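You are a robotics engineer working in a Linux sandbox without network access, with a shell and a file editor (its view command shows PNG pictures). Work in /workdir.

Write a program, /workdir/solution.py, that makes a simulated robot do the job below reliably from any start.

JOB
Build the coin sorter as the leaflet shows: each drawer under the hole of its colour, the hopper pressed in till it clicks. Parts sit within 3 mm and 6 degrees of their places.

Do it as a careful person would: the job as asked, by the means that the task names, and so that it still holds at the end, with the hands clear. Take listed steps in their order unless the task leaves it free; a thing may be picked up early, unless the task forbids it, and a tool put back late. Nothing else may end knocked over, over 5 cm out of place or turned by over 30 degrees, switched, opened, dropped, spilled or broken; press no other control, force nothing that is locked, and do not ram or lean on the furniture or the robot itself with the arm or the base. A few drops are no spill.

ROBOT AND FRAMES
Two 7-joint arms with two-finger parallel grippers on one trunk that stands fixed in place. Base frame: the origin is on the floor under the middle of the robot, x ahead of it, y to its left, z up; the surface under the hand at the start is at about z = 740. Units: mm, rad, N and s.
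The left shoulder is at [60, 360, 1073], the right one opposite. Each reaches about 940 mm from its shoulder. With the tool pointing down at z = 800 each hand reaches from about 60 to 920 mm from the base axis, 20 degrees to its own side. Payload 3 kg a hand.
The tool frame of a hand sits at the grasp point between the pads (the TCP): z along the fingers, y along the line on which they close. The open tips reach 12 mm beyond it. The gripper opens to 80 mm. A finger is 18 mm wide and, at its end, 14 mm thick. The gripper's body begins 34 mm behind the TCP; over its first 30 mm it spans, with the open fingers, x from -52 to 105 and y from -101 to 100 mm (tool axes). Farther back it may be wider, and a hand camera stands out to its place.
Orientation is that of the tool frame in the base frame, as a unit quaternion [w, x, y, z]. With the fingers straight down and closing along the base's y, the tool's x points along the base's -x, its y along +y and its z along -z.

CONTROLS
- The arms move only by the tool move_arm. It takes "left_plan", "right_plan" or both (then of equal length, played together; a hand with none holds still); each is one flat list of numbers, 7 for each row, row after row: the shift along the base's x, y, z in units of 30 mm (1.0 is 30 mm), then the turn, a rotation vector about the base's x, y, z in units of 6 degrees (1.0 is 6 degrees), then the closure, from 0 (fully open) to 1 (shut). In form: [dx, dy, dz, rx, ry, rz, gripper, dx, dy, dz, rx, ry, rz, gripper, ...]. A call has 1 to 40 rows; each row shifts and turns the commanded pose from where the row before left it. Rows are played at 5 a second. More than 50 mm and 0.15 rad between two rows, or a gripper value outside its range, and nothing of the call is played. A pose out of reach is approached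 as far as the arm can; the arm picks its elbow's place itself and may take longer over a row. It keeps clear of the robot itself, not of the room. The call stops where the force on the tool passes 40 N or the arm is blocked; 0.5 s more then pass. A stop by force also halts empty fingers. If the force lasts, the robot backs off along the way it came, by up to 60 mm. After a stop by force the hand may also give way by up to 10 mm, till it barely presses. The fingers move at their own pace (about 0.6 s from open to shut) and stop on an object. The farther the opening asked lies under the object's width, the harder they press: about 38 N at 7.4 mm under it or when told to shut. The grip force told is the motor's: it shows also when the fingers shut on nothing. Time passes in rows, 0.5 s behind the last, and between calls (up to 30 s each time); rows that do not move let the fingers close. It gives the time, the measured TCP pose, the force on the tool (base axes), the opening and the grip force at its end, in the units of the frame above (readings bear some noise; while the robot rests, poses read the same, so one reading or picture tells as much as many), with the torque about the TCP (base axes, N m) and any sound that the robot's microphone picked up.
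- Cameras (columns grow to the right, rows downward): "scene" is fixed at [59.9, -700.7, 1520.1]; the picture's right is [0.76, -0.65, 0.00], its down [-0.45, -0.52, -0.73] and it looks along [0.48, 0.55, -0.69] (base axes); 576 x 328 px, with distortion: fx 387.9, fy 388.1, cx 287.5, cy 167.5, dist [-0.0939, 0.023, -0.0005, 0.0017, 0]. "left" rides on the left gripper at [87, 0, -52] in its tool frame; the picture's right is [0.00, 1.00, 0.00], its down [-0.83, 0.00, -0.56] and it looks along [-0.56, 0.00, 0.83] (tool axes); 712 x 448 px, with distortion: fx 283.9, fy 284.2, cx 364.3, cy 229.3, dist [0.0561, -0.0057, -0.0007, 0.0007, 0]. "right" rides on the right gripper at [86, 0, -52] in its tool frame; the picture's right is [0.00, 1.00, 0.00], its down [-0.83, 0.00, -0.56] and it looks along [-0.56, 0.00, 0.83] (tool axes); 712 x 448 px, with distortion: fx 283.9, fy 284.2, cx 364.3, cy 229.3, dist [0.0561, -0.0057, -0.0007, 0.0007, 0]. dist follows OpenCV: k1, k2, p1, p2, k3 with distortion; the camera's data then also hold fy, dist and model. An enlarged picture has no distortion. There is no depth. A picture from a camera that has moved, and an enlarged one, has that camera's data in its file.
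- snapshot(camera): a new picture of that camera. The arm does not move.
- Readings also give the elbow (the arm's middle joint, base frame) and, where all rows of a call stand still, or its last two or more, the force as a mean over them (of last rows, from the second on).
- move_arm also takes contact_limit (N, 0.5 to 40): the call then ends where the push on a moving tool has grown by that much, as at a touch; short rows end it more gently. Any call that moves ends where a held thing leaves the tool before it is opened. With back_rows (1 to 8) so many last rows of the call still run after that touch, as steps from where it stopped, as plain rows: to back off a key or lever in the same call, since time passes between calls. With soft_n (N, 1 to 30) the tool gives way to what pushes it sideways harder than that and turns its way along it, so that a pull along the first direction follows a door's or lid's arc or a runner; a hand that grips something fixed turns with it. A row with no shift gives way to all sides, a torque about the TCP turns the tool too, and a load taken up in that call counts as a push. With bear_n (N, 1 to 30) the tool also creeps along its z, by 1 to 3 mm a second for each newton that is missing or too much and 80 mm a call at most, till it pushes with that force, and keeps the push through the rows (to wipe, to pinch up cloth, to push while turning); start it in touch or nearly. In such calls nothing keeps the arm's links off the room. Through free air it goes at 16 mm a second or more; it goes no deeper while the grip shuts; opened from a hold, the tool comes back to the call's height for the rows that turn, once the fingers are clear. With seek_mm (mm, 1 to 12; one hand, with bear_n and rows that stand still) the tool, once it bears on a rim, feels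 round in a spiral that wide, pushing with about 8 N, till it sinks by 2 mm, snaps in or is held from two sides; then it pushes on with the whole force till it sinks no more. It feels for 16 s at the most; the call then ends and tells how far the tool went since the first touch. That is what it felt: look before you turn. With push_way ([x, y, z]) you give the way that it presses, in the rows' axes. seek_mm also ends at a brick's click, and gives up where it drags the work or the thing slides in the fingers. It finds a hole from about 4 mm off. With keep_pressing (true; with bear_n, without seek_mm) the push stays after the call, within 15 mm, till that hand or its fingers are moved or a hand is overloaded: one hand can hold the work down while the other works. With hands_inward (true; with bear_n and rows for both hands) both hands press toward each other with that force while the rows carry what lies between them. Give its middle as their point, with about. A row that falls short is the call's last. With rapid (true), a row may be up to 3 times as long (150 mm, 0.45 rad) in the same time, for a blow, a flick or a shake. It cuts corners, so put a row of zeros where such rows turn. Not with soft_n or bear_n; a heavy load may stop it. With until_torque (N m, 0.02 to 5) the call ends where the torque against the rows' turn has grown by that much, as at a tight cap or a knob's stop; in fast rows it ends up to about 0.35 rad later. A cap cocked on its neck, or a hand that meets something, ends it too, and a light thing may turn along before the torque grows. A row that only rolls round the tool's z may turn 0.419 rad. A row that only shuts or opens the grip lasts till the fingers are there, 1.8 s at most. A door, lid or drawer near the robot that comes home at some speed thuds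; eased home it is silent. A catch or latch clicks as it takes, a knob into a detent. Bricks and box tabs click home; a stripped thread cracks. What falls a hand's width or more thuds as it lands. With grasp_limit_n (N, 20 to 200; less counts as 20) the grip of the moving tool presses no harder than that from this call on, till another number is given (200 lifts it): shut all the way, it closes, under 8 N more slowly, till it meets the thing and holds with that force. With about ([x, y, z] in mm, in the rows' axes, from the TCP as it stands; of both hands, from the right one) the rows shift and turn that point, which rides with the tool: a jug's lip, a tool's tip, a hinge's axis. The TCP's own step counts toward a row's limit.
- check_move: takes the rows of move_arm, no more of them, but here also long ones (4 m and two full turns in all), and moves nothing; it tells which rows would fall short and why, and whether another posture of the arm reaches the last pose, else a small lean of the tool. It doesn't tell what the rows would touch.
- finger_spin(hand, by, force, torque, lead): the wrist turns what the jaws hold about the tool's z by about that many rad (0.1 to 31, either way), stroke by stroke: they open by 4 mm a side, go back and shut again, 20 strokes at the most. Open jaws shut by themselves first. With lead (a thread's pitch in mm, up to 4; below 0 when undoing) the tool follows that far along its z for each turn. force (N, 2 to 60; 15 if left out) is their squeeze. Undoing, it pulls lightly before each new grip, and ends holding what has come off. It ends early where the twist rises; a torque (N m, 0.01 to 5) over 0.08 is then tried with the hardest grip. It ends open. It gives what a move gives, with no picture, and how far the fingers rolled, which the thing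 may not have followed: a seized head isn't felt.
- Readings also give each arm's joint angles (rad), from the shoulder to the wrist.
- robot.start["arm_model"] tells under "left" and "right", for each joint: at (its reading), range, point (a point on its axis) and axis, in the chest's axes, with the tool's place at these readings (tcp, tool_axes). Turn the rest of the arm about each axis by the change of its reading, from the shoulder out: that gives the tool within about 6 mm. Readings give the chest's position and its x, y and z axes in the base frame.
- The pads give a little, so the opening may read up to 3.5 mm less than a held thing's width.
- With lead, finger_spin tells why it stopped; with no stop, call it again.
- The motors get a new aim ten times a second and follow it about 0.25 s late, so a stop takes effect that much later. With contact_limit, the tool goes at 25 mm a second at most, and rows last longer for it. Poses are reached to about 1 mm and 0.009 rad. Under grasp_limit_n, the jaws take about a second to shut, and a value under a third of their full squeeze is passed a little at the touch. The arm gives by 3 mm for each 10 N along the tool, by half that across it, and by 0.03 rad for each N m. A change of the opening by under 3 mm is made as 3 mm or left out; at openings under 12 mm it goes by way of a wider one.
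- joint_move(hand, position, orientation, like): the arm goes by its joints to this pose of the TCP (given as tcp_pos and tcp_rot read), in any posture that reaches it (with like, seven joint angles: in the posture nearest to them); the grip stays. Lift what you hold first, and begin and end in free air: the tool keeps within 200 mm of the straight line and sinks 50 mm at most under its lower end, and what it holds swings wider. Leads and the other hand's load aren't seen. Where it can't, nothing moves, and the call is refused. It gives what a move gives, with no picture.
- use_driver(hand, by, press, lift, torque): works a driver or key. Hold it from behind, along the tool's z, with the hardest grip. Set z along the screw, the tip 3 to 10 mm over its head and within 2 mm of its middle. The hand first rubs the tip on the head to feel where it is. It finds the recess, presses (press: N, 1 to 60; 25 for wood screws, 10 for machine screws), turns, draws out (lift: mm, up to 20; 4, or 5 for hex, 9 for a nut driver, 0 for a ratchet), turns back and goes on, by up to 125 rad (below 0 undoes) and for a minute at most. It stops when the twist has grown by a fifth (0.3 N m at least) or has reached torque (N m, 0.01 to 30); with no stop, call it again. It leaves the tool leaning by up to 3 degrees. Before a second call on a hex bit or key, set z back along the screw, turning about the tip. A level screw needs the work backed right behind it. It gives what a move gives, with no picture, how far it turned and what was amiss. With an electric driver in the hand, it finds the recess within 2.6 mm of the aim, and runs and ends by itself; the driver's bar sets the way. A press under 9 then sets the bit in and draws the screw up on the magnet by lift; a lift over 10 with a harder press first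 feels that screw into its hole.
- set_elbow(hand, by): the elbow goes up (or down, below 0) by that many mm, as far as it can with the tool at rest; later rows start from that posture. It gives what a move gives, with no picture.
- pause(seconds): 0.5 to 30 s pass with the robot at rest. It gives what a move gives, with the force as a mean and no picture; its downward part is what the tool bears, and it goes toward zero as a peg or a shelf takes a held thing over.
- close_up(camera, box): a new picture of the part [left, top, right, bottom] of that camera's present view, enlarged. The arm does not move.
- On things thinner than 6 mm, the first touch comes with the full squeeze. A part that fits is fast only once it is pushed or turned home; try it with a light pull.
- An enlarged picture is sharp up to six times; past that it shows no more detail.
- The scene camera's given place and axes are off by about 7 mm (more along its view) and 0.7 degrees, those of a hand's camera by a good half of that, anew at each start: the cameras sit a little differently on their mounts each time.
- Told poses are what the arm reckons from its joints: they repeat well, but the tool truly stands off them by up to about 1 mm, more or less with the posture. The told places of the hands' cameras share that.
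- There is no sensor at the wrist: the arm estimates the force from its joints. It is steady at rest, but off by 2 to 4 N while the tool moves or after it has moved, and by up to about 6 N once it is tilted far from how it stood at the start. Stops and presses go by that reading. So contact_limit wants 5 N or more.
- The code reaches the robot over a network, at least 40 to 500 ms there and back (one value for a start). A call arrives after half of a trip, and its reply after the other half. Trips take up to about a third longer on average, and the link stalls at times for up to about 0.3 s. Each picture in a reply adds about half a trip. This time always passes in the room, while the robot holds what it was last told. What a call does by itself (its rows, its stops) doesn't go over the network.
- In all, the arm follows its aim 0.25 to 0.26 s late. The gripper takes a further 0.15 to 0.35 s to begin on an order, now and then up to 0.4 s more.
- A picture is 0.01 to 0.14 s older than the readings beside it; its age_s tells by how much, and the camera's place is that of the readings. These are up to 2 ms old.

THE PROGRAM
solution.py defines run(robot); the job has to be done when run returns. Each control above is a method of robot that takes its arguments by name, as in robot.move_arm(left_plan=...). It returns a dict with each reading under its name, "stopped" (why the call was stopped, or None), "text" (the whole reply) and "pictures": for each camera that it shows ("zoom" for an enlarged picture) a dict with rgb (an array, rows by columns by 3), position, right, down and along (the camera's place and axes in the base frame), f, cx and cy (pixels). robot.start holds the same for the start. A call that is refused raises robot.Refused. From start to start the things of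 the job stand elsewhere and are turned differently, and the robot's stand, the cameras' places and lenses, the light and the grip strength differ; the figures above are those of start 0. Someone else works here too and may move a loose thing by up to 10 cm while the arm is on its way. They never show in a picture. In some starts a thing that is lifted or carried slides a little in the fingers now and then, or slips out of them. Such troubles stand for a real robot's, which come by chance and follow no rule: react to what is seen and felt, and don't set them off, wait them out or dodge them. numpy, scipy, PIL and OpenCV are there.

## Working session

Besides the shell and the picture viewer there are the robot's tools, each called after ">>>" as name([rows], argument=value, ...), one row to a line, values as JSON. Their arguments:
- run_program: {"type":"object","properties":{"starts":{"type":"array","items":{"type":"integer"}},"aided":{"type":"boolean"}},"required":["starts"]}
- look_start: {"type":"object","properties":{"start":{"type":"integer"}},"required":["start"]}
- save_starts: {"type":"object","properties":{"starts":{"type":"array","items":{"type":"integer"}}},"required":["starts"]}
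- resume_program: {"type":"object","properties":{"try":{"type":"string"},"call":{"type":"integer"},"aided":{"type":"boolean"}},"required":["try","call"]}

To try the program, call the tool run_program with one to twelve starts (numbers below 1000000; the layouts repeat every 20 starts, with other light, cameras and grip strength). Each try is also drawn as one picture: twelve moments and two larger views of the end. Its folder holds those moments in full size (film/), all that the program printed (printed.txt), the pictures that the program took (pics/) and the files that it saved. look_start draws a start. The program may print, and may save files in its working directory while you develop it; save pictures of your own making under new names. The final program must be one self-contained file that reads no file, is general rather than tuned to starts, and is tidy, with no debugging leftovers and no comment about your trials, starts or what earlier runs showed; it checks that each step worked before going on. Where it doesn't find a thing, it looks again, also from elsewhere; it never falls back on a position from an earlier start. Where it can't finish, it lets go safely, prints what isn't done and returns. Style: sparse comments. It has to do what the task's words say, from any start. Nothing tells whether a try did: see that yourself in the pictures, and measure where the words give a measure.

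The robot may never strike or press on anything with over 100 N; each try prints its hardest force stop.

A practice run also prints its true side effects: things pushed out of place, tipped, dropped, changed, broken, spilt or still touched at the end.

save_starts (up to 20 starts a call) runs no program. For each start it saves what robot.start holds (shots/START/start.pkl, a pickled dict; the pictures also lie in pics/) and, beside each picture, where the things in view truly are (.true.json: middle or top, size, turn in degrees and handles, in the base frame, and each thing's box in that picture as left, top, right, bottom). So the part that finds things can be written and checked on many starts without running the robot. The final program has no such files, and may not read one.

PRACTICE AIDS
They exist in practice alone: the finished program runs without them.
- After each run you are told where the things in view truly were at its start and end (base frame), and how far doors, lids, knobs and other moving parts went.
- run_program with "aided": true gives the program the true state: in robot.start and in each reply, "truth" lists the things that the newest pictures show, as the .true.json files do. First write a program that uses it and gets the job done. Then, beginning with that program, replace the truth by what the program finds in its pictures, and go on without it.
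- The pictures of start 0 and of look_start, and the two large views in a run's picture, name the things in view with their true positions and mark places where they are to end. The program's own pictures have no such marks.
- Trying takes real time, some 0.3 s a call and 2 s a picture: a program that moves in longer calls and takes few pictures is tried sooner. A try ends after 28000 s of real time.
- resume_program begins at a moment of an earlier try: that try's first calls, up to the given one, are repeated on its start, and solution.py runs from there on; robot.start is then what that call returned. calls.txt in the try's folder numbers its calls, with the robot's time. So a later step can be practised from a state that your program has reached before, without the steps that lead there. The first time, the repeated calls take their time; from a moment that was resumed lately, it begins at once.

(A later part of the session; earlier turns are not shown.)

```bash
cd /workdir && cat src/70_handle.py
```

```text
# ---------------------------------------------------------------- taking and laying down

ABOVE = at(z=50)
Pick = namedtuple("Pick", "cost pose grasp snug away out", defaults=(False, None, None))


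def room(boxes, stops, obstacles, step=10):
    return min(clearance(T @ boxes, obstacles, 10) for T in route(stops, step))


def handovers(part, hold, opening, grasps):
    """Picks, in the frame of a hand that holds a part, by which the other hand can take it."""
    holder, picks = hand_boxes(opening), []
    for grasp, twin in itertools.product(grasps, part.twins):
        tool, hand = hold @ twin @ grasp.pose, hand_boxes(grasp.opening)
        if tool[2, 2] < 0.35 and (gap := clearance(tool @ hand, holder, 25)) > 7:
            picks.append(Pick(grasp.cost - gap / 3, hold @ twin, grasp))
    return sorted(picks, key=lambda pick: pick.cost)


class Handler(Finder):

    def picks(self, part, grasps, margin):
        """The ways to take a part from where it is, cheapest first."""
        obstacles, picks = self.obstacles(part), []
        for grasp, twin in itertools.product(grasps, part.twins):
            T = self.poses[part] @ twin
            tool = T @ grasp.pose
            if tool[2, 2] < 0 and (gap := clearance(tool @ hand_boxes(grasp.opening), obstacles, 7)) > margin:
                picks.append(Pick(grasp.cost - gap, T, grasp, gap < 1.5))
        return sorted(picks, key=lambda pick: pick.cost)

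    def with_ways(self, part, pick):
        """The pick with the shifts along which the hand comes in and the part goes out, or None."""
        tool, hand, obstacles = pick.pose @ pick.grasp.pose, hand_boxes(pick.grasp.opening), self.obstacles(part)
        shifts = (ABOVE, at(*tool[:3, 2] * -50), at(*self.case[:3, :3] @ (-35, 0, 35)), at(*self.case[:3, :3] @ (-50, 0, 3)))

        def free(boxes, T, others, shift, least):
            return room(boxes, [T, shift @ T], others, 5) > min(clearance(T @ boxes, others) - 1, least)

        solid = np.vstack([obstacles, pick.pose @ part.boxes])
        away = next((shift for shift in shifts if free(hand, tool, solid, shift, 2)), None)
        out = next((shift for shift in shifts if free(hand, tool, obstacles, shift, 1)
                    and free(part.boxes, pick.pose, obstacles, shift, -1.5)), None)
        return None if away is None or out is None else pick._replace(away=away, out=out)

    def fits(self, arm, part, grasp, way):
        """Whether an arm can bring a part, held by this grasp, through the poses in way."""
        tools = [T @ grasp.pose for T in way]
        return (room(hand_boxes(grasp.width + 12), tools, self.obstacles(part)) > 1.5
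                and bool(arm.postures(tools[0], tools[1:])))

    def choose(self, part, picks, way=(), arms=None):
        """The best arm and pick to take a part and bring it through the poses in way, or None."""
        if way:
            obstacles, ranked = self.obstacles(part), []
            for pick in picks:
                hand = pick.grasp.pose @ hand_boxes(pick.grasp.width + 12)
                if clearance(way[-1] @ hand, obstacles, 3) > 1.5 and (gap := room(hand, way, obstacles)) > 1.5:
                    ranked.append(pick._replace(cost=pick.cost + norm(delta(pick.pose, way[0])[1]) / 200 - min(gap, 5)))
                if len(ranked) == 60:
                    break
            picks = sorted(ranked, key=lambda pick: pick.cost)
        for pick in filter(None, (self.with_ways(part, pick) for pick in picks[:40])):
            tool = pick.pose @ pick.grasp.pose
            for arm in arms or self.arms_for(tool[:3, 3]):
                if arm.postures(pick.away @ tool, [tool, pick.out @ tool]) and (not way or self.fits(arm, part, pick.grasp, way)):
                    return arm, pick
        return None

    def grip(self, arm, part, pick):
        """Close the fingers on a part; False if it was not where it had been seen."""
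        grasp, self.poses[part] = pick.grasp, pick.pose
        arm.set_width(grasp.opening)
        self.travel(arm, pick.away @ pick.pose @ grasp.pose, [pick.pose @ grasp.pose])
        if not self.recheck(arm, part, 4.0):
            return False
        tool = self.poses[part] @ grasp.pose
        arm.settle(pick.away @ tool, 0.6, 0.4)
        if arm.creep(tool, 25) and not pick.snug:
            arm.settle(tool, 0.5, 0.3)
        if near(arm.pose, tool, 2.5, 2) and self.recheck(arm, part, 2.5):
            error = inv(arm.pose) @ self.poses[part] @ grasp.pose
            if abs(error[1, 3]) > 0.8:
                arm.move(arm.pose @ at(y=error[1, 3]), 20)
            if pick.snug:
                arm.move(arm.pose @ at(z=1.5), 10)
            arm.set_width(0)
            if abs(arm.width - grasp.width + 1) < 2.2:
                in_plane = twist(error[:3, 3] * (1, 0, 1), delta(np.eye(4), error)[1] * (0, 1, 0))
                arm.held, arm.hold, arm.grasp, arm.drift = part, in_plane @ inv(grasp.pose), grasp, np.eye(4)
                del self.poses[part]
                return True
            arm.set_width(grasp.opening)
        arm.move(pick.away @ arm.pose, 60)
        return False

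    def take(self, part, arm, pick):
        self.park(self.other(arm))
        if not self.grip(arm, part, pick):
            return False
        out = pick.out @ arm.pose
        arm.move(at(*pick.out[:3, 3] * 0.45) @ arm.pose, 40)
        arm.move(out)
        return True

    def meeting(self, giver, pick):
        """Where above the mat the giver's tool should be for a handover, or None."""
        taker, relative, options = self.other(giver), pick.pose @ pick.grasp.pose, []
        across = Rotation.align_vectors([(0, -giver.side, 0)], [(0, 0, 1) - relative[:3, 2]])[0].as_rotvec(degrees=True)
        for pitch, yaw, height in itertools.product(range(0, 360, 30), (0, 25, -25), (150, 220)):
            T = at(*put(self.case, (-130, 0, height))) @ rz(yaw) @ ry(pitch) @ twist((0, 0, 0), across)
            if max(T[2, 2], (T @ relative)[2, 2], -T[0, 2] - 0.3, -(T @ relative)[0, 2] - 0.3) < 0.15:
                options.append((height / 60 + abs(yaw) / 50, T))
        best, obstacles = (np.inf, None), self.obstacles()
        for cost, T in options:
            mine, theirs = giver.postures(T, [T @ at(z=-70)]), taker.postures(T @ relative @ at(z=-80), [T @ relative])
            if mine and theirs and cost + mine[0][0] + theirs[0][0] < best[0]:
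                if all(self.arm_is_clear(arm, found[0][1][None], obstacles, 30) for arm, found in ((giver, mine), (taker, theirs))):
                    best = cost + mine[0][0] + theirs[0][0], T
        return best[1]

    def hand_over(self, giver, picks):
        """Pass the held part to the other hand by one of the picks; False if none can be used."""
        part, taker = giver.held, self.other(giver)
        for pick in itertools.islice(picks, 6):
            T, twin = self.meeting(giver, pick), inv(giver.hold) @ pick.pose
            if T is None:
                continue
            self.park(taker)
            self.travel(giver, T, [T @ at(z=-70)])
            giver.drift = np.eye(4)
            self.gauge_hold(giver)
            pose = giver.held_pose() @ twin
            try:
                taken = self.grip(taker, part, pick._replace(pose=pose, away=at(*(pose @ pick.grasp.pose)[:3, 2] * -80)))
            finally:
                self.poses.pop(part, None)
            if taken:
                giver.held = None
                giver.set_width(giver.grasp.opening)
                giver.move(giver.pose @ at(z=-70), 80)
                self.park(giver)
                return True
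            giver.rest()
        return False

    def gauge_hold(self, arm):
        view = arm.look(corners(arm.held_pose() @ arm.held.boxes))
        if arm.held in LOOSE or arm.grasp.width > 10:
            self.find_hold(arm, [view], 2.0)

    def any_pick(self, part, way):
        """An arm and a pick that get a part into a hand at all, if possible ready for one handover."""
        picks = [pick._replace(cost=pick.cost + 3 * (not handovers(part, inv(pick.grasp.pose), pick.grasp.opening, part.grasps)))
                 for pick in self.picks(part, all_grasps(part), 0.2)[:150]]
        arms = sorted(self.arms_for(self.poses[part][:3, 3]),
                      key=lambda arm: not any(self.fits(self.other(arm), part, grasp, way) for grasp in part.grasps[:4]))
        return self.choose(part, sorted(picks, key=lambda pick: pick.cost), arms=arms)

    def regrasp(self, arm, way):
        """Pass the held part from hand to hand until one holds it so that it can go this way."""
        part = arm.held
        for _ in range(3):
            taker = self.other(arm)
            good = [grasp for grasp in part.grasps if self.fits(taker, part, grasp, way)]
            if self.hand_over(arm, handovers(part, arm.hold, arm.grasp.opening, good)):
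                return taker
            onward = (pick for pick in handovers(part, arm.hold, arm.grasp.opening, all_grasps(part))
                      if handovers(part, inv(pick.grasp.pose), pick.grasp.opening, part.grasps))
            if not self.hand_over(arm, onward):
                break
            arm = taker
        raise Trouble(f"the {part.name} could not be taken the right way round")

    def let_go(self, arm):
        part = arm.held
        self.poses[part], arm.held = arm.held_pose(), None
        arm.set_width(arm.grasp.width + 12)
        arm.move(at(z=60) @ arm.pose, 60)

    def free_spots(self, part):
        """Poses on the mat, nearest first, where a part lies clear and can be taken up again."""
        reserved = self.case @ box((-150, 0), (-115, 115), (MAT, 100))
        obstacles = np.vstack([self.things(part), self.case @ BOARD[2:]])
        here = inv(self.case) @ self.poses.get(part, self.case)
        places = sorted(grid(range(-185, -40, 24), range(-336, 337, 24), MAT + part.foot), key=lambda p: norm(p - here[:3, 3]))
        for place in places:
            for turn in part.turns:
                T = self.case @ at(*place) @ rz(turn)
                on_mat = np.abs(put(inv(self.case @ BOARD[0]), corners(T @ part.boxes))[:, :2]).max() < 1
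                hand = T @ part.grasps[0].pose @ hand_boxes(part.grasps[0].opening)
                if on_mat and clearance(T @ part.boxes, np.vstack([obstacles, [reserved]])) > 14 and clearance(hand, obstacles) > 8:
                    yield T

    def lay_down(self, arm, T):
        self.travel(arm, ABOVE @ T @ inv(arm.hold), [T @ inv(arm.hold)])
        arm.drift = np.eye(4)
        with suppress(Trouble):
            self.gauge_hold(arm)
        arm.move(at(z=25) @ T @ inv(arm.hold), 60)
        arm.creep(T @ inv(arm.hold))
        self.let_go(arm)

    def restage(self, part):
        """Lay a loose part down afresh, upright and in nobody's way; False if one hand cannot."""
        picks = self.picks(part, all_grasps(part), 2.0)
        for T in itertools.islice(self.free_spots(part), 0, 48, 4):
            if plan := self.choose(part, picks, [ABOVE @ T, T]):
                if self.take(part, *plan):
                    self.lay_down(plan[0], T)
                return True
        return False

    def drags(self, part):
        """Tool poses and shifts by which shut fingertips can draw a part onto open mat, best first."""
        T, obstacles, hand, options = self.poses[part], self.obstacles(part), hand_boxes(0), []
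        upright = np.vstack([self.things(part), self.case @ BOARD[2:]])
        middle, least = put(T, part.points.mean(0)), min(clearance(T @ part.boxes, obstacles), 0) - 2
        shifts = [at(*self.case[:3, :3] @ put(rz(turn), (length, 0, 0))) for turn in range(0, 360, 30) for length in (45, 85)]
        shifts = [shift for shift in shifts if room(part.boxes, [T, shift @ T], obstacles) > least
                  and np.abs(put(inv(self.case @ BOARD[0]), put(shift, middle))[:2]).max() < 0.85]
        shifts.sort(key=lambda shift: -sum(clearance(np.array([at(*p) @ box(*[(-1, 1)] * 3)]), upright, 70)
                                           for p in corners(shift @ T @ part.boxes[:1])))
        points = put(T, np.vstack([points for points, _, _ in part.sites]))
        for rank, shift in enumerate(shifts[:3]):
            for point, yaw, tilt in itertools.product(points, range(0, 360, 30), (0, 30, 45, 56)):
                tool = at(*point) @ at(z=2) @ rz(yaw) @ ry(tilt) @ DOWN @ at(9 * (tilt > 0), 0, -12)
                if clearance(tool @ hand, obstacles, 3) > 2 and room(hand, [at(z=40) @ tool, tool, shift @ tool], obstacles) > 2:
                    aside = norm(np.cross(point - middle, shift[:3, 3])) / norm(shift[:3, 3])
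                    options.append((8 * rank + aside + norm(point - middle) / 4 + tilt / 10 + abs(yaw - 180) / 60, tool, shift))
        return [option[1:] for option in sorted(options, key=lambda option: option[0])]

    def rake(self, part):
        """Draw a part out of a corner where it cannot be gripped."""
        for tool, shift in self.drags(part)[:20]:
            for arm in self.arms_for(tool[:3, 3]):
                if arm.postures(at(z=40) @ tool, [tool, shift @ tool]):
                    self.park(self.other(arm))
                    arm.set_width(0)
                    self.travel(arm, at(z=40) @ tool, [tool, shift @ tool])
                    arm.creep(at(z=-4) @ tool, 20, 5.0)
                    arm.rows(shift[:3, 3], np.zeros(3), 22, bear_n=5, push_way=[0, 0, -1])
                    arm.move(ABOVE @ arm.pose, 60)
                    return self.lose(part, shift @ self.poses[part])
        raise Trouble(f"the {part.name} cannot be got at")

    def unload(self, arm):
        """Put down what a hand holds: in its holder, on a free spot, or else on what is below it."""
        part = arm.held
        for T in itertools.islice(self.free_spots(part), 0, 48, 4) if part in LOOSE else [self.case @ part.stored]:
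            if self.fits(arm, part, arm.grasp._replace(pose=inv(arm.hold)), [ABOVE @ T, T]):
                with suppress(Trouble):
                    return self.lay_down(arm, T)
        arm.creep(at(z=self.case[2, 3] + MAT - corners(arm.pose @ arm.bulk())[:, 2].min()) @ arm.pose, 25)
        self.let_go(arm)
```

```bash
cd /workdir && cat src/80_build.py dev/wrap.py dev/t3.py
```

```text
# ---------------------------------------------------------------- building

FROM_FRONT = ((22, 48), (0, 48), (22, 38), (0, 34))
BIASES = np.array(((0, 0, 0), (0, 0, 0), (0, 0.7, 0), (0, -0.7, 0), (-0.7, 0, 0), (0.7, 0, 0)))
Watch = namedtuple("Watch", "arm frame backdrop")


class Builder(Handler):

    def anchor(self, view, landmark, hiders, follow=False):
        """Set a view's camera pose by where it shows the landmark; with follow, keep track of a pushed board."""
        slack = (2, 2, 2, 0.15, 0.15, 0.4)
        T, score = fit(landmark, self.case, [view], hiders, 3.5, slack)
        if score < 0.8:
            guesses = spread(self.case, self.case, x=(24, 2), y=(24, 2), c=(4, 1))
            pushed = search(landmark, guesses, [view], hiders, 2.0, slack=slack)
            T, score = pushed if pushed[1] > score + 0.05 else (T, score)
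        if score < 0.5:
            raise Trouble("the case is not where it was")
        move, turn = delta(self.case, T)
        if follow and (norm(move[:2]) > 3 or abs(turn[2]) > 0.8):
            shift = nudged(self.case, move * (1, 1, 0), turn * (0, 0, 1)) @ inv(self.case)
            self.case, self.poses = shift @ self.case, {part: shift @ pose for part, pose in self.poses.items()}
        view.place(self.case @ inv(T) @ view.pose)

    def gauge(self, arm, watch, doubt):
        """Measure the hand against the case, then the part in the hand, as far as these are in view."""
        part, hand = arm.held, arm.pose @ hand_boxes(arm.width)
        landmark, boxes = part.landmark, arm.held_pose() @ part.boxes
        hiders = np.vstack([self.things(LID)[len(CASE.boxes):], boxes])
        views = [arm.look(np.r_[corners(boxes), put(self.case, landmark.points)])]
        if len(views[0].visible_edges(landmark, self.case, hiders)[0]) > 40:
            self.anchor(views[0], landmark, hiders, follow=True)
            arm.drift = views[0].pose @ inv(views[0].told @ arm.mount)
        views[0].place(arm.drift @ views[0].told @ arm.mount)
        if watch:
            views.insert(0, watch.arm.look(frame=watch.frame))
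            views[0].hands = np.vstack([views[0].hands, hand])
            self.anchor(views[0], landmark, hiders)
            views[0].rgb -= watch.backdrop
        if len(views[0].visible_edges(part, arm.held_pose(), self.things())[0]) > 30:
            self.find_hold(arm, views, doubt)

    def aim(self, arm, shift):
        """The tool pose that holds the part this far from its seat."""
        return inv(arm.drift) @ self.case @ at(*shift) @ arm.held.seat @ inv(arm.hold)

    def is_home(self, part, T):
        move, turn = delta(part.seat, inv(self.case) @ T)
        return norm(move) < (4 if part is HOPPER else 2.2) and norm(turn[:2] if part.round else turn) < 3

    def way_in(self, part):
        return [self.case @ at(*shift) @ part.seat for shift in (*part.stations, *part.run_in)]

    def post(self, watcher, part):
        """Put the free hand where its camera will see the part go in, and note what is behind."""
        first = self.way_in(part)[0]
        for distance, (yaw, slant) in itertools.product((300, 360), part.watch):
            with suppress(Trouble):
                self.travel(watcher, aimed(put(at(z=-12) @ first, part.points.mean(0)), distance, -yaw * watcher.side, slant))
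                frame = watcher.frame(np.r_[corners(first @ part.boxes), put(self.case, CASE.points)])
                return Watch(watcher, frame, watcher.look(frame=frame).rgb)
        return None

    def line_up(self, arm, watch):
        """Bring the part to its first station; False if it has slid so that it cannot go in."""
        part, way = arm.held, self.way_in(arm.held)
        for _ in range(5):
            if not near(arm.pose, self.aim(arm, part.stations[0]), 8, 5):
                if not self.fits(arm, part, arm.grasp._replace(pose=inv(arm.hold)), way):
                    return False
                self.travel(arm, self.aim(arm, part.stations[0]), [T @ inv(arm.hold) for T in way[1:]])
            arm.settle(self.aim(arm, part.stations[0]), 1.0, 0.5)
            self.gauge(arm, watch, 3.0)
            if near(arm.pose, self.aim(arm, part.stations[0]), 3, 1.5):
                arm.settle(self.aim(arm, part.stations[0]))
                return True
        raise Trouble(f"the {part.name} cannot be lined up")

    def slide_in(self, arm, watch, bias):
        """One go from the first station to the seat; True if the part got there."""
        part = arm.held
        for shift in part.stations[1:]:
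            arrived = arm.creep(self.aim(arm, shift), 25)
            self.gauge(arm, watch, 0.05)
            if not arrived or not near(arm.pose, self.aim(arm, shift), 6, 4):
                return False
            arm.settle(self.aim(arm, shift))
        if bias.any():
            arm.settle(self.aim(arm, part.stations[-1] + bias))
        for shift in part.run_in:
            if not arm.creep(self.aim(arm, shift + bias)):
                break
        self.gauge(arm, watch, 0.05)
        return self.is_home(part, arm.held_pose())

    def insert(self, arm):
        """Put the held part in its seat and let go; False if it has to be taken anew."""
        part = arm.held
        arm.sounds.clear()
        watch = self.post(self.other(arm), part)
        for bias in BIASES:
            if not self.line_up(arm, watch):
                return False
            start = arm.pose
            if self.slide_in(arm, watch, bias):
                self.let_go(arm)
                return True
            out = self.case[:3, np.abs(part.stations[-1]).argmax()]
            arm.move(at(*out * (out @ (start - arm.pose)[:3, 3])) @ arm.pose, 35)
            arm.move(start, 60)
        raise Trouble(f"the {part.name} does not go in")

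    def inspect(self, arm, part):
        """Whether a part shows in its seat."""
        self.park(self.other(arm))
        views = []
        for side in (-arm.side, arm.side):
            seat = self.case @ part.seat
            views.append(self.view_from(arm, put(self.case, (0, 0, 55)), 250, [(yaw * side, slant) for yaw, slant in FROM_FRONT],
                                        corners(np.vstack([seat @ part.boxes, self.case @ CASE.boxes]))))
            self.anchor(views[-1], CASE, np.vstack([self.things(part)[len(CASE.boxes):], seat @ part.boxes]), follow=True)
            seat = self.case @ part.seat
            T, score = fit(part, seat, views, self.things(part, PANE), 3.0, (1, 1, 1, 1, 1, 1), contrast=part.contrast)
            if score > 0.6 and self.is_home(part, T):
                self.poses[part] = seat
                return True
        self.lose(part, seat)
        return False

    def in_the_way(self, part):
        """A loose part that lies where this one or the hand must pass."""
        bulk = np.vstack([part.boxes, part.grasps[0].pose @ hand_boxes(part.grasps[0].width + 12)])
        for other in self.lying():
            if other is not part and room(bulk, self.way_in(part), self.poses[other] @ other.boxes) < 3:
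                return other
        return None

    def direct(self, part):
        """An arm and a pick that bring a part from where it is straight to its seat, or None."""
        return None if self.in_the_way(part) else self.choose(part, self.picks(part, part.grasps, 2.5), self.way_in(part))

    def fetch(self, part):
        """The arm that holds a part so that it can go in; None if the part is found in its seat."""
        for attempt in range(10):
            if other := self.in_the_way(part):
                self.locate(other)
                if self.in_the_way(part) is other and not self.restage(other):
                    self.rake(other)
                continue
            if attempt > 1 or not self.is_stored(part):
                self.locate(part)
            if self.is_home(part, self.poses[part]):
                return None
            if plan := self.direct(part):
                if self.take(part, *plan):
                    return plan[0]
            elif part not in LOOSE or not self.restage(part):
                plan = self.any_pick(part, self.way_in(part))
                if plan is None:
                    self.rake(part)
                elif self.take(part, *plan):
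                    return self.regrasp(plan[0], self.way_in(part))
        raise Trouble(f"the {part.name} could not be taken")

    def press(self, arm):
        """Push the hopper down by its rim, harder and harder, till it clicks."""
        rim = inv(arm.drift) @ self.case @ HOPPER.seat @ at(z=16) @ HOPPER.grasps[0].pose
        rim = min((rim, rim @ rz(180)), key=lambda T: norm(delta(arm.pose, T)[1]))
        arm.set_width(38)
        self.travel(arm, at(z=12) @ rim)
        arm.settle(at(z=8) @ rim)
        free = arm.force[2]
        arm.creep(at(z=1.5) @ rim)
        while not arm.clicked() and arm.force[2] - free < 30 and arm.pose[2, 3] > rim[2, 3] - 4:
            if not arm.rows(np.array((0, 0, -0.9)), np.zeros(3), 2):
                break
        arm.move(ABOVE @ rim, 40)
        return arm.clicked()

    def mount(self, part):
        arm = self.fetch(part)
        for _ in range(3):
            if arm is None or self.insert(arm):
                break
            arm = self.regrasp(arm, self.way_in(part))
        else:
            raise Trouble(f"the {part.name} keeps sliding in the hand")
        arm = arm or self.left
        if part is HOPPER and not self.press(arm):
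            raise Trouble("the hopper does not click")
        if not self.inspect(arm, part):
            raise Trouble(f"the {part.name} is not in its seat")

    def empty_hands(self):
        for arm in (self.left, self.right):
            if arm.held:
                try:
                    arm.rest()
                    self.unload(arm)
                except Slipped:
                    self.lose(arm.held, arm.held_pose())
                    arm.held = None
                    arm.move(at(z=40) @ arm.pose, 60)

    def install(self, part):
        """Put one part in, beginning anew after each mishap."""
        for _ in range(7):
            try:
                self.mount(part)
                return self.seated.append(part)
            except (Trouble, Slipped) as mishap:
                reason = str(mishap)
                self.empty_hands()
        raise Trouble(reason)

    def next_drawer(self):
        """The drawer that is nearest to the case among those that can go straight in."""
        rest = [drawer for drawer in DRAWERS if drawer not in self.seated]
        known = sorted((drawer for drawer in rest if drawer in self.poses), key=lambda d: -(inv(self.case) @ self.poses[d])[0, 3])
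        return next((drawer for drawer in known if self.direct(drawer)), (known or rest)[0])

# ---- development only
import pickle, time, traceback
np.set_printoptions(suppress=True, linewidth=170, precision=2)
LOG = dict(views=[], fits=[])
def six(T): return np.r_[delta(np.eye(4), T)]
_look, _fit = Arm.look, fit
def _dev_look(self, points=None, frame=None):
    v = _look(self, points, frame); v.number = len(LOG['views'])
    LOG['views'].append(dict(arm=self.name, tool=self.pose, width=self.width, gain=self.gain, mount=self.mount, hands=v.hands, told=v.told, f=v.f, centre=v.centre, time=self.reply['time']))
    return v
Arm.look = _dev_look
def fit(shape, T, views, others=NOTHING, *a, **k):
    out = _fit(shape, T, views, others, *a, **k)
    LOG['fits'].append(dict(name=getattr(shape, 'name', 'case' if shape is CASE else 'marks'), start=T, T=out[0], score=out[1], views=[(v.number, v.pose) for v in views], others=others, a=a, k=k))
    return out
def save_log():
    pickle.dump(LOG, open('log.pkl', 'wb'))
def true_things(arm):
    return {t['name']: t for t in (arm.reply.get('truth') or [])}
_jump = Arm.jump
def _dev_jump(self, T, q):
    try:
        return _jump(self, T, q)
    except self.robot.Refused as e:
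        print('REFUSED', self.name, self.pose[:3, 3], T[:3, 3], self.joints, q, str(e)[:300]); raise
Arm.jump = _dev_jump
def _traced(cls, name, after):
    f = getattr(cls, name)
    def g(self, *a, **k):
        out = f(self, *a, **k); after(self, out, *a, **k); return out
    setattr(cls, name, g)
def _t(arm): return 't%.0f' % arm.reply['time']
_traced(Finder, 'find_hold', lambda s, out, arm, w, d: print(_t(arm), ' gauge', arm.held.name, len(w), 'off', np.r_[delta(arm.held.seat, inv(s.case) @ arm.held_pose())].round(1), 'dr', delta(arm.pose, arm.drift @ arm.pose)[0].round(1), 'hold', six(arm.hold @ arm.grasp.pose).round(1)[[0, 2, 4]], 'sc', round(out, 2), 'v', len(LOG['views']) - 1))
_traced(Builder, 'inspect', lambda s, out, arm, part: print(_t(arm), 'INSPECT', part.name, out, round(LOG['fits'][-1]['score'], 2), np.r_[delta(part.seat, inv(s.case) @ LOG['fits'][-1]['T'])].round(1), 'v', len(LOG['views']) - 1))
_traced(Handler, 'lay_down', lambda s, out, arm, T: print(_t(arm), 'LAID', six(inv(s.case) @ T).round(0)))
_traced(Finder, 'recheck', lambda s, out, arm, part, r: print(_t(arm), ' recheck', part.name, out, round(max(f['score'] for f in LOG['fits'][-3:]), 2), 'v', len(LOG['views']) - 1))
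_traced(Handler, 'grip', lambda s, out, arm, part, p: print(_t(arm), 'grip', part.name, arm.name, out, arm.width, six(p.grasp.pose @ inv(DOWN)).round(0), p.away[:3, 3].round(0), '' if p.out is None else p.out[:3, 3].round(0), 'snug' * bool(p.snug)))
_traced(Finder, 'locate', lambda s, out, part: print('located', part.name, six(inv(s.case) @ s.poses[part]).round(1), round(max(f['score'] for f in LOG['fits'][-3:]), 2), 'v', len(LOG['views']) - 1))
_read = Arm.read
def _dev_read(self, reply):
    snd = {k: v for k, v in reply.items() if 'sound' in k or 'hear' in k}
    if reply['stopped'] or snd:
        print('t%.0f' % reply['time'], '  !', self.name, str(reply['stopped'])[:110], snd or '', np.array(reply[self.name + '_ft_force']), np.array(reply[self.name + '_tcp_pos']))
    return _read(self, reply)
Arm.read = _dev_read
import builtins
_dbg = []
_say = print
def print(*a):
    _dbg.append(' '.join(str(x) for x in a))
def save_log():
    pickle.dump(LOG, open('log.pkl', 'wb'))
    open('dbg.txt', 'w').write('\n'.join(_dbg) + '\n')
for _p in (TALL, SHORT, PANE): _p.stand.name = _p.name + ' stand'

def checkpoint(c, tag):
    c.left.rest()
    st = c.robot.start
    LOG.setdefault('cp', {})[tag] = dict(time=c.left.reply['time'], case=c.case, poses={p.name: T for p, T in c.poses.items()}, seated=[p.name for p in c.seated],
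        arms={a.name: (a.mount, a.gain) for a in (c.left, c.right)}, model=st['arm_model'],
        pics={k: dict(v, rgb=np.zeros((448, 712, 0))) for k, v in st['pictures'].items()})
def restored(robot, cls):
    if 'CP' not in globals():
        c = cls(robot); c.prepare(); checkpoint(c, 'prepared'); return c
    robot.start = {**robot.start, 'arm_model': CP['model'], 'pictures': CP['pics']}
    c = cls(robot); P = {p.name: p for p in (TALL, SHORT, PANE, *LOOSE)}
    c.case, c.poses, c.seated = CP['case'], {P[k]: T for k, T in CP['poses'].items()}, [P[k] for k in CP['seated']]
    for a in (c.left, c.right): a.mount, a.gain = CP['arms'][a.name]
    return c
HOPPER.landmark.name = 'landmark'
_fh = Finder.find_hold
def _dev_fh(self, arm, views, doubt):
    h = arm.hold; out = _fh(self, arm, views, doubt)
    if not near(h @ arm.grasp.pose, arm.hold @ arm.grasp.pose, 2.5, 2): print(_t(arm), 'SLID', arm.held.name, six(arm.hold @ inv(h)).round(1)[[0, 2, 4]], round(out, 2), 'v', len(LOG['views']) - 1)
    return out
Finder.find_hold = _dev_fh
_traced(Handler, 'hand_over', lambda s, out, arm, p: print(_t(arm), 'HANDOVER from', arm.name, out))
def snaps(c, point, tag):
    for a in (c.left, c.right): a.held = None
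    arm = c.arms_for(point)[0]; arm.set_width(80); c.park(c.other(arm))
    for dist, dirs in ((300, FROM_ABOVE), (240, FROM_ASIDE), (240, FROM_ASIDE[2:])):
        with suppress(Trouble):
            v = c.view_from(arm, point, dist, dirs)
            LOG.setdefault('snaps', []).append(dict(tag=tag, view=v.number, case=c.case, poses={p.name: T for p, T in c.poses.items()}, truth=arm.reply.get('truth')))
_traced(Finder, 'make_out', lambda s, out, part, views, spot: (print('  make_out', part.name, None if out[0] is None else (put(inv(s.case) @ out[0], part.points.mean(0)).round(0), (inv(s.case) @ out[0])[:3, 2].round(2)), round(out[1], 2), 'v', [v.number for v in views]), LOG.setdefault('outs', []).append(dict(name=part.name, T=out[0], views=[v.number for v in views], spot=spot, case=s.case, poses={p.name: T for p, T in s.poses.items()}, seated=[p.name for p in s.seated]))))
_traced(Handler, 'rake', lambda s, out, part: print('RAKED', part.name))
_mount = Builder.mount
def _dev_mount(self, part):
    try: return _mount(self, part)
    except (Trouble, Slipped) as e:
        print(_t(self.left), 'MISHAP', e, 'v', len(LOG['views']) - 1); raise
Builder.mount = _dev_mount
INJECT = {}
_rows = Arm.rows
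def _dev_rows(self, move, turn, count, **options):
    name = self.held and self.held.name
    if name in INJECT and norm(move) > 8 and self.grip == 1:
        INJECT[name] -= norm(move)
        if INJECT[name] < 0:
            f = 1 + INJECT.pop(name) / norm(move)
            _rows(self, move * f, turn * f, int(count * f) + 1, **options)
            print(_t(self), 'INJECTED drop', name, put(inv(CELL.case) @ self.held_pose(), self.held.points.mean(0)).round(0))
            self.set_width(self.width + 8); self.set_width(0)
    return _rows(self, move, turn, count, **options)
Arm.rows = _dev_rows
def run(robot):
    global CELL
    rng = np.random.default_rng(int(robot.start['pictures']['scene']['rgb'].sum()))
    order = (TALL, SHORT, RAMP, PANE, *DRAWERS, LID, HOPPER)
    INJECT.clear(); INJECT.update({name: rng.uniform(*span) for name, span in globals().get('DROPS', {}).items()})
    try:
        c = CELL = restored(robot, Builder)
        for part in order[len(c.seated):globals().get('UPTO', 9)]:
            part = c.next_drawer() if part in DRAWERS else part
            c.install(part); checkpoint(c, part.name)
        print('DONE')
    except Exception:
        print(traceback.format_exc()[-900:]); _say(traceback.format_exc()[-200:])
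        for a in (c.left, c.right): a.held = None; a.look()
    finally:
        save_log()
```

```bash
cd /workdir && cat dev/lib.py dev/mo.py dev/ro.py dev/t4.py; ls runs
```

```text
import glob, pickle, sys, time
exec(''.join(open(f).read() for f in sorted(glob.glob('/workdir/src/*.py'))))
np.set_printoptions(suppress=True, linewidth=170, precision=2)
N=[0,1,2,3,4,5,8,9,10,11,12,13,14,15,16,18,19]
def load(n):
    d = pickle.load(open(f'/workdir/data/s{n}.pkl', 'rb'))
    gain={}
    for s in d['shots']:
        if s['tag']=='survey' and s['arm'] not in gain:
            v=View(s['pic'], d['mount'][s['arm']])
            gain[s['arm']]=np.array((170,170,160))/np.median(v.sample(v.rgb,v.project(put(s['tool'],grid((9,),(52,-52),0).repeat(4,0)+np.tile([[0,0,-2],[0,0,0],[0,0,2],[0,0,5]],(2,1))))[0][None])[0],0)
    for s in d['shots']:
        s['view'] = View(s['pic'], d['mount'][s['arm']], s['hands'], gain[s['arm']])
    return d
TN={'ramp':'coin ramp','lid':'sorter lid','hopper':'coin hopper','pane':'front pane',**{c+' drawer':c+' coin drawer' for c in BAYS}}
MID={'ramp':(0,0,7.5),'lid':(0,0,25),'hopper':(0,0,15),**{c+' drawer':(-8.35,0,14) for c in BAYS}}
def truth(n):
    import json
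    T={}
    for f in glob.glob(f'/workdir/shots/{n}/pics/*.true.json'):
        for t in json.load(open(f))['things']: T[t['name']]=t
    return T
def drawn(view, items=(), s=1.0, flip=True, others=NOTHING):
    im = cv2.resize(view.rgb.clip(0,255).astype(np.uint8)[..., ::-1], None, fx=s, fy=s, interpolation=cv2.INTER_CUBIC)
    for k, (shape, T) in enumerate(items):
        i, _ = view.visible_edges(shape, T, others)
        for u in view.project(put(T, shape.points[i]))[0]:
            cv2.circle(im, (int(round(((u[0]+.5)*s-.5)*4)), int(round(((u[1]+.5)*s-.5)*4))), 4, [(255,0,255),(255,255,0),(0,255,255)][k%3], -1, cv2.LINE_AA, 2)
    return np.ascontiguousarray(im[::-1, ::-1]) if flip else im
def sheet(ims, cols=2, out='/workdir/m.png', labels=None):
    h = max(i.shape[0] for i in ims); w = max(i.shape[1] for i in ims)
    W = np.zeros((h*((len(ims)+cols-1)//cols), w*cols, 3), np.uint8)
    for k, i in enumerate(ims):
        i = i.copy()
        if labels: cv2.putText(i, str(labels[k]), (4, 16), 0, 0.55, (0, 255, 255), 1, cv2.LINE_AA)
        W[(k//cols)*h:(k//cols)*h+i.shape[0], (k%cols)*w:(k%cols)*w+i.shape[1]] = i
    cv2.imwrite(out, W)
def six(T): return np.r_[delta(np.eye(4), T)]
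def load_run(path):
    from PIL import Image
    log = pickle.load(open(path + '/log.pkl', 'rb'))
    files = sorted(glob.glob(path + '/pics/*_zoom.png'), key=lambda f: int(f.split('/')[-1].split('_')[0]))[-len(log['views']):]
    V = []
    for f, d in zip(files, log['views']):
        pic = dict(rgb=np.array(Image.open(f).convert('RGB')), f=d['f'], cx=d['centre'][0], cy=d['centre'][1], position=d['told'][:3, 3], right=d['told'][:3, 0], down=d['told'][:3, 1], along=d['told'][:3, 2])
        v = View(pic, d['mount'], d['hands'], d['gain']); v.tool, v.arm, v.time = d['tool'], d['arm'], d['time']; V.append(v)
    return log, V
SHAPES = {p.name: p for p in (TALL, SHORT, PANE, *LOOSE)}; SHAPES.update(case=CASE, marks=FINGER_MARKS)
def measure(build, par, obs, reaches=(4, 3, 2, 2), slack=(2, 2, 2, 1, 1, 1), fixed=()):
    """obs: list of [views, T, others]; build(par) must keep the point count."""
    keys = [k for k in par if k not in fixed]; par = dict(par); T0 = [o[1] for o in obs]
    x = np.r_[[par[k] for k in keys], np.zeros(6 * len(obs))]; x0 = x.copy()
    def un(x):
        p = dict(par); p.update(zip(keys, x))
        return p, [T @ twist(m[:3], m[3:]) for T, m in zip(T0, x[len(keys):].reshape(-1, 6))]
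    for reach in reaches:
        p, Ts = un(x); sh = build(p); M = []
        for k, (views, _, others) in enumerate(obs):
            for v in views:
                i, nr = v.visible_edges(sh, Ts[k], others)
                if not len(i): continue
                pix = v.project(put(Ts[k], sh.points[i]))[0]; o, st = v.edge_candidates(pix, nr, reach)
                b = (np.sqrt(st) * np.exp(-0.5 * (o / (0.6 * reach)) ** 2)).argmax(1); r = np.arange(len(i)); ok = st[r, b] > 4
                M.append((k, v, i[ok], nr[ok], ((pix * nr).sum(1) + o[r, b])[ok]))
        def res(x):
            p, Ts = un(x); P = build(p).points
            return np.concatenate([(v.project(put(Ts[k], P[i]))[0] * nr).sum(1) - pl for k, v, i, nr, pl in M] + [(x - x0)[:len(keys)] * 0.1, x[len(keys):] / np.tile(slack, len(obs))])
        r = least_squares(res, x, loss='cauchy', f_scale=0.6); x = r.x
    p, Ts = un(x); sd = np.sqrt(np.diag(np.linalg.inv(r.jac.T @ r.jac)))
    print('med', np.median(abs(r.fun)).round(2), {k: (round(float(p[k]), 2), round(float(s), 2)) for k, s in zip(keys, sd)}); print(x[len(keys):].reshape(-1, 6))
    return p, Ts
def seg(s, path, n=6):
    for a, b in itertools.pairwise(np.array(path, float)):
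        t = np.linspace(0, 1, n + 2)[1:-1, None]; s.points = np.vstack([s.points, a + t * (b - a)]); s.ways = np.vstack([s.ways, [(b - a) / norm(b - a)] * n])
class G:
    def __init__(s, p): s.__dict__.update(p)
SHAPES.update({p.name + ' stand': p.stand for p in (TALL, SHORT, PANE)})
def show(log, V, ks, name, s=1.0, shape=None, plain=False):
    ims = []
    for k in ks:
        fs = [f for f in log['fits'] if f['name'] == name and k in [a for a, _ in f['views']]]
        if not fs or plain: ims.append(drawn(V[k], [], s)); continue
        f = max(fs, key=lambda f: f['score']); V[k].place(dict(f['views'])[k])
        ims.append(drawn(V[k], [(shape or SHAPES[name], f['T'])], s, others=f['others']))
    return ims
SHAPES['landmark'] = HOPPER.landmark
def cell(run, tag):
    log = pickle.load(open(f'/workdir/runs/{run}/log.pkl', 'rb')); cp = log['cp'][tag]
    class R:
        start = pickle.load(open('/workdir/shots/0/start.pkl', 'rb')); Refused = KeyError
    R.start['arm_model'] = cp['model']; c = Builder(R)
    c.case, c.poses, c.seated = cp['case'], {SHAPES[k]: T for k, T in cp['poses'].items()}, [SHAPES[k] for k in cp['seated']]
    return c
def redo(run, k, log=None, V=None):
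    if log is None: log, V = load_run('/workdir/runs/' + run)
    o = log['outs'][k]; c = redo.c = getattr(redo, 'c', None) or cell('024_start6', 'prepared')
    c.case, c.poses, c.seated = o['case'], {SHAPES[n]: T for n, T in o['poses'].items()}, [SHAPES[n] for n in o['seated']]
    return c, SHAPES[o['name']], [V[i] for i in o['views']], o
def crop(view, point, items=(), r=90, s=2, image=None, others=NOTHING):
    im = drawn(view, items, s, flip=False, others=others) if image is None else cv2.cvtColor(cv2.resize((image * 127 + 128).astype(np.uint8), None, fx=s, fy=s), cv2.COLOR_GRAY2BGR)
    u, d = view.project(point); h = int(r * view.f / d * s)
    return cv2.resize(cv2.getRectSubPix(im, (2 * h, 2 * h), tuple(float(x) for x in u * s)), (300, 300))[::-1, ::-1].copy()
exec(open('/workdir/dev/lib.py').read())
import re
TN.update({'tall divider':'tall divider','short divider':'short divider'})
c=cell('024_start6','prepared'); ims=[];lab=[]
for s in (22,28,36,31):
    log,V=load_run(f'runs/026_start{s}'); found={}
    for name in sys.argv[1:]:
        S=[x for x in log['snaps'] if x['tag']==name]
        if not S: continue
        part=SHAPES[name]; c.case=S[0]['case']; c.poses={**{SHAPES[k]:T for k,T in S[0]['poses'].items() if k!=name}, **found}
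        tr=[t for t in S[0]['truth'] if t['name']==TN[name]][0]; views=[V[x['view']] for x in S]
        t=time.time(); T,sc=c.make_out(part,views,np.array(tr['centre'])+(30,-40,0))
        if T is None: print(s,name,'none'); continue
        found[part]=T
        P=corners(T@part.boxes); mid=put(T,(corners(part.boxes).min(0)+corners(part.boxes).max(0))/2)
        print(s,name,len(views),round(sc,2),(mid-tr['centre']).round(1),'tilt',round(np.degrees(np.arccos(T[2,2]))),tr['tilt'],'t',round(time.time()-t,1))
        ims.append(drawn(views[1],[(part,T)],others=c.things(part))[110:340,206:506]); lab.append(f'{s} {name}')
sheet(ims,len(sys.argv)-1 if len(sys.argv)>4 else 6,labels=lab)
exec(open('/workdir/dev/lib.py').read())
for arg in sys.argv[1:]:
    run,*ks=arg.split(':'); log,V=load_run('runs/'+run)
    for k in (map(int,ks) if ks else range(len(log['outs']))):
        c,part,views,o=redo('',k,log,V); T,sc=c.make_out(part,views,o['spot'])
        print(run,k,part.name,round(float(sc),2),None if T is None else (put(T,(corners(part.boxes).min(0)+corners(part.boxes).max(0))/2).round(1), T[:3,2].round(2)))
TN={'ramp':'coin ramp','lid':'sorter lid','hopper':'coin hopper','pane':'front pane','tall divider':'tall divider','short divider':'short divider',**{c+' drawer':c+' coin drawer' for c in BAYS}}
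def run(robot):
    rng = np.random.default_rng(int(robot.start['pictures']['scene']['rgb'].sum()))
    try:
        c = restored(robot, Builder)
        spots = {TALL: (10, 260), SHORT: (0, -30), PANE: (-60, -170) if rng.random() < 0.6 else (-5, 0)}
        for part in (TALL, SHORT, PANE, RAMP, *DRAWERS[:2], HOPPER, LID):
            arm = None
            try:
                if part in LOOSE: c.locate(part)
                T = c.poses[part]
                plan = c.choose(part, c.picks(part, part.grasps, 2.5)) or c.choose(part, c.picks(part, all_grasps(part), 1.0))
                if not plan or not c.take(part, *plan): continue
                arm = plan[0]
                p = put(c.case, (*spots[part], 0)) if part in spots else T[:3, 3]
                goal = nudged(arm.pose, np.r_[(p - T[:3, 3])[:2] + rng.uniform(-8, 8, 2), 0] + (0, 0, rng.uniform(65, 110)), rng.uniform(-1, 1, 3) * (15, 15, 35))
                c.travel(arm, goal)
                p = arm.held_pose()[:3, 3]; arm.held = None
                arm.set_width(80); arm.rest(1.0)
            except Slipped as e:
                arm = e.args[0]; p = arm.held_pose()[:3, 3]; arm.held = None; print('real slip')
            except Trouble as e:
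                print(part.name, e)
                if arm is None: continue
                p = arm.held_pose()[:3, 3]; arm.held = None; arm.set_width(80)
            lost = np.r_[p[:2], 760]
            try:
                v = c.view_from(arm, lost, 330, FROM_ABOVE)
                t = true_things(arm).get(TN[part.name]); print(part.name, t)
                LOG.setdefault('first', {})[part.name] = v.number, p
                if t: snaps(c, np.array(t['centre']), part.name)
            except Trouble as e: print(e)
    except Exception:
        print(traceback.format_exc()[-900:]); _say(traceback.format_exc()[-200:])
    finally:
        save_log()
002_start0
003_start0
004_start2
005_start2
006_start2
007_start2
008_start2
009_start0
009_start1
009_start2
009_start3
010_start10
010_start11
010_start4
010_start5
010_start6
010_start7
010_start8
010_start9
011_start12
011_start13
011_start14
011_start15
011_start16
011_start17
011_start18
011_start19
012_start2
013_start2
014_start2
015_start2
015_start7
016_start7
017_start7
018_start7
019_start2
019_start7
020_start2
021_start2
022_start2
023_start2
024_start0
024_start3
024_start5
024_start6
025_start5
025_start6
026_start22
026_start28
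026_start31
026_start36
027_start42
027_start49
027_start53
028_start43
028_start46
028_start52
```

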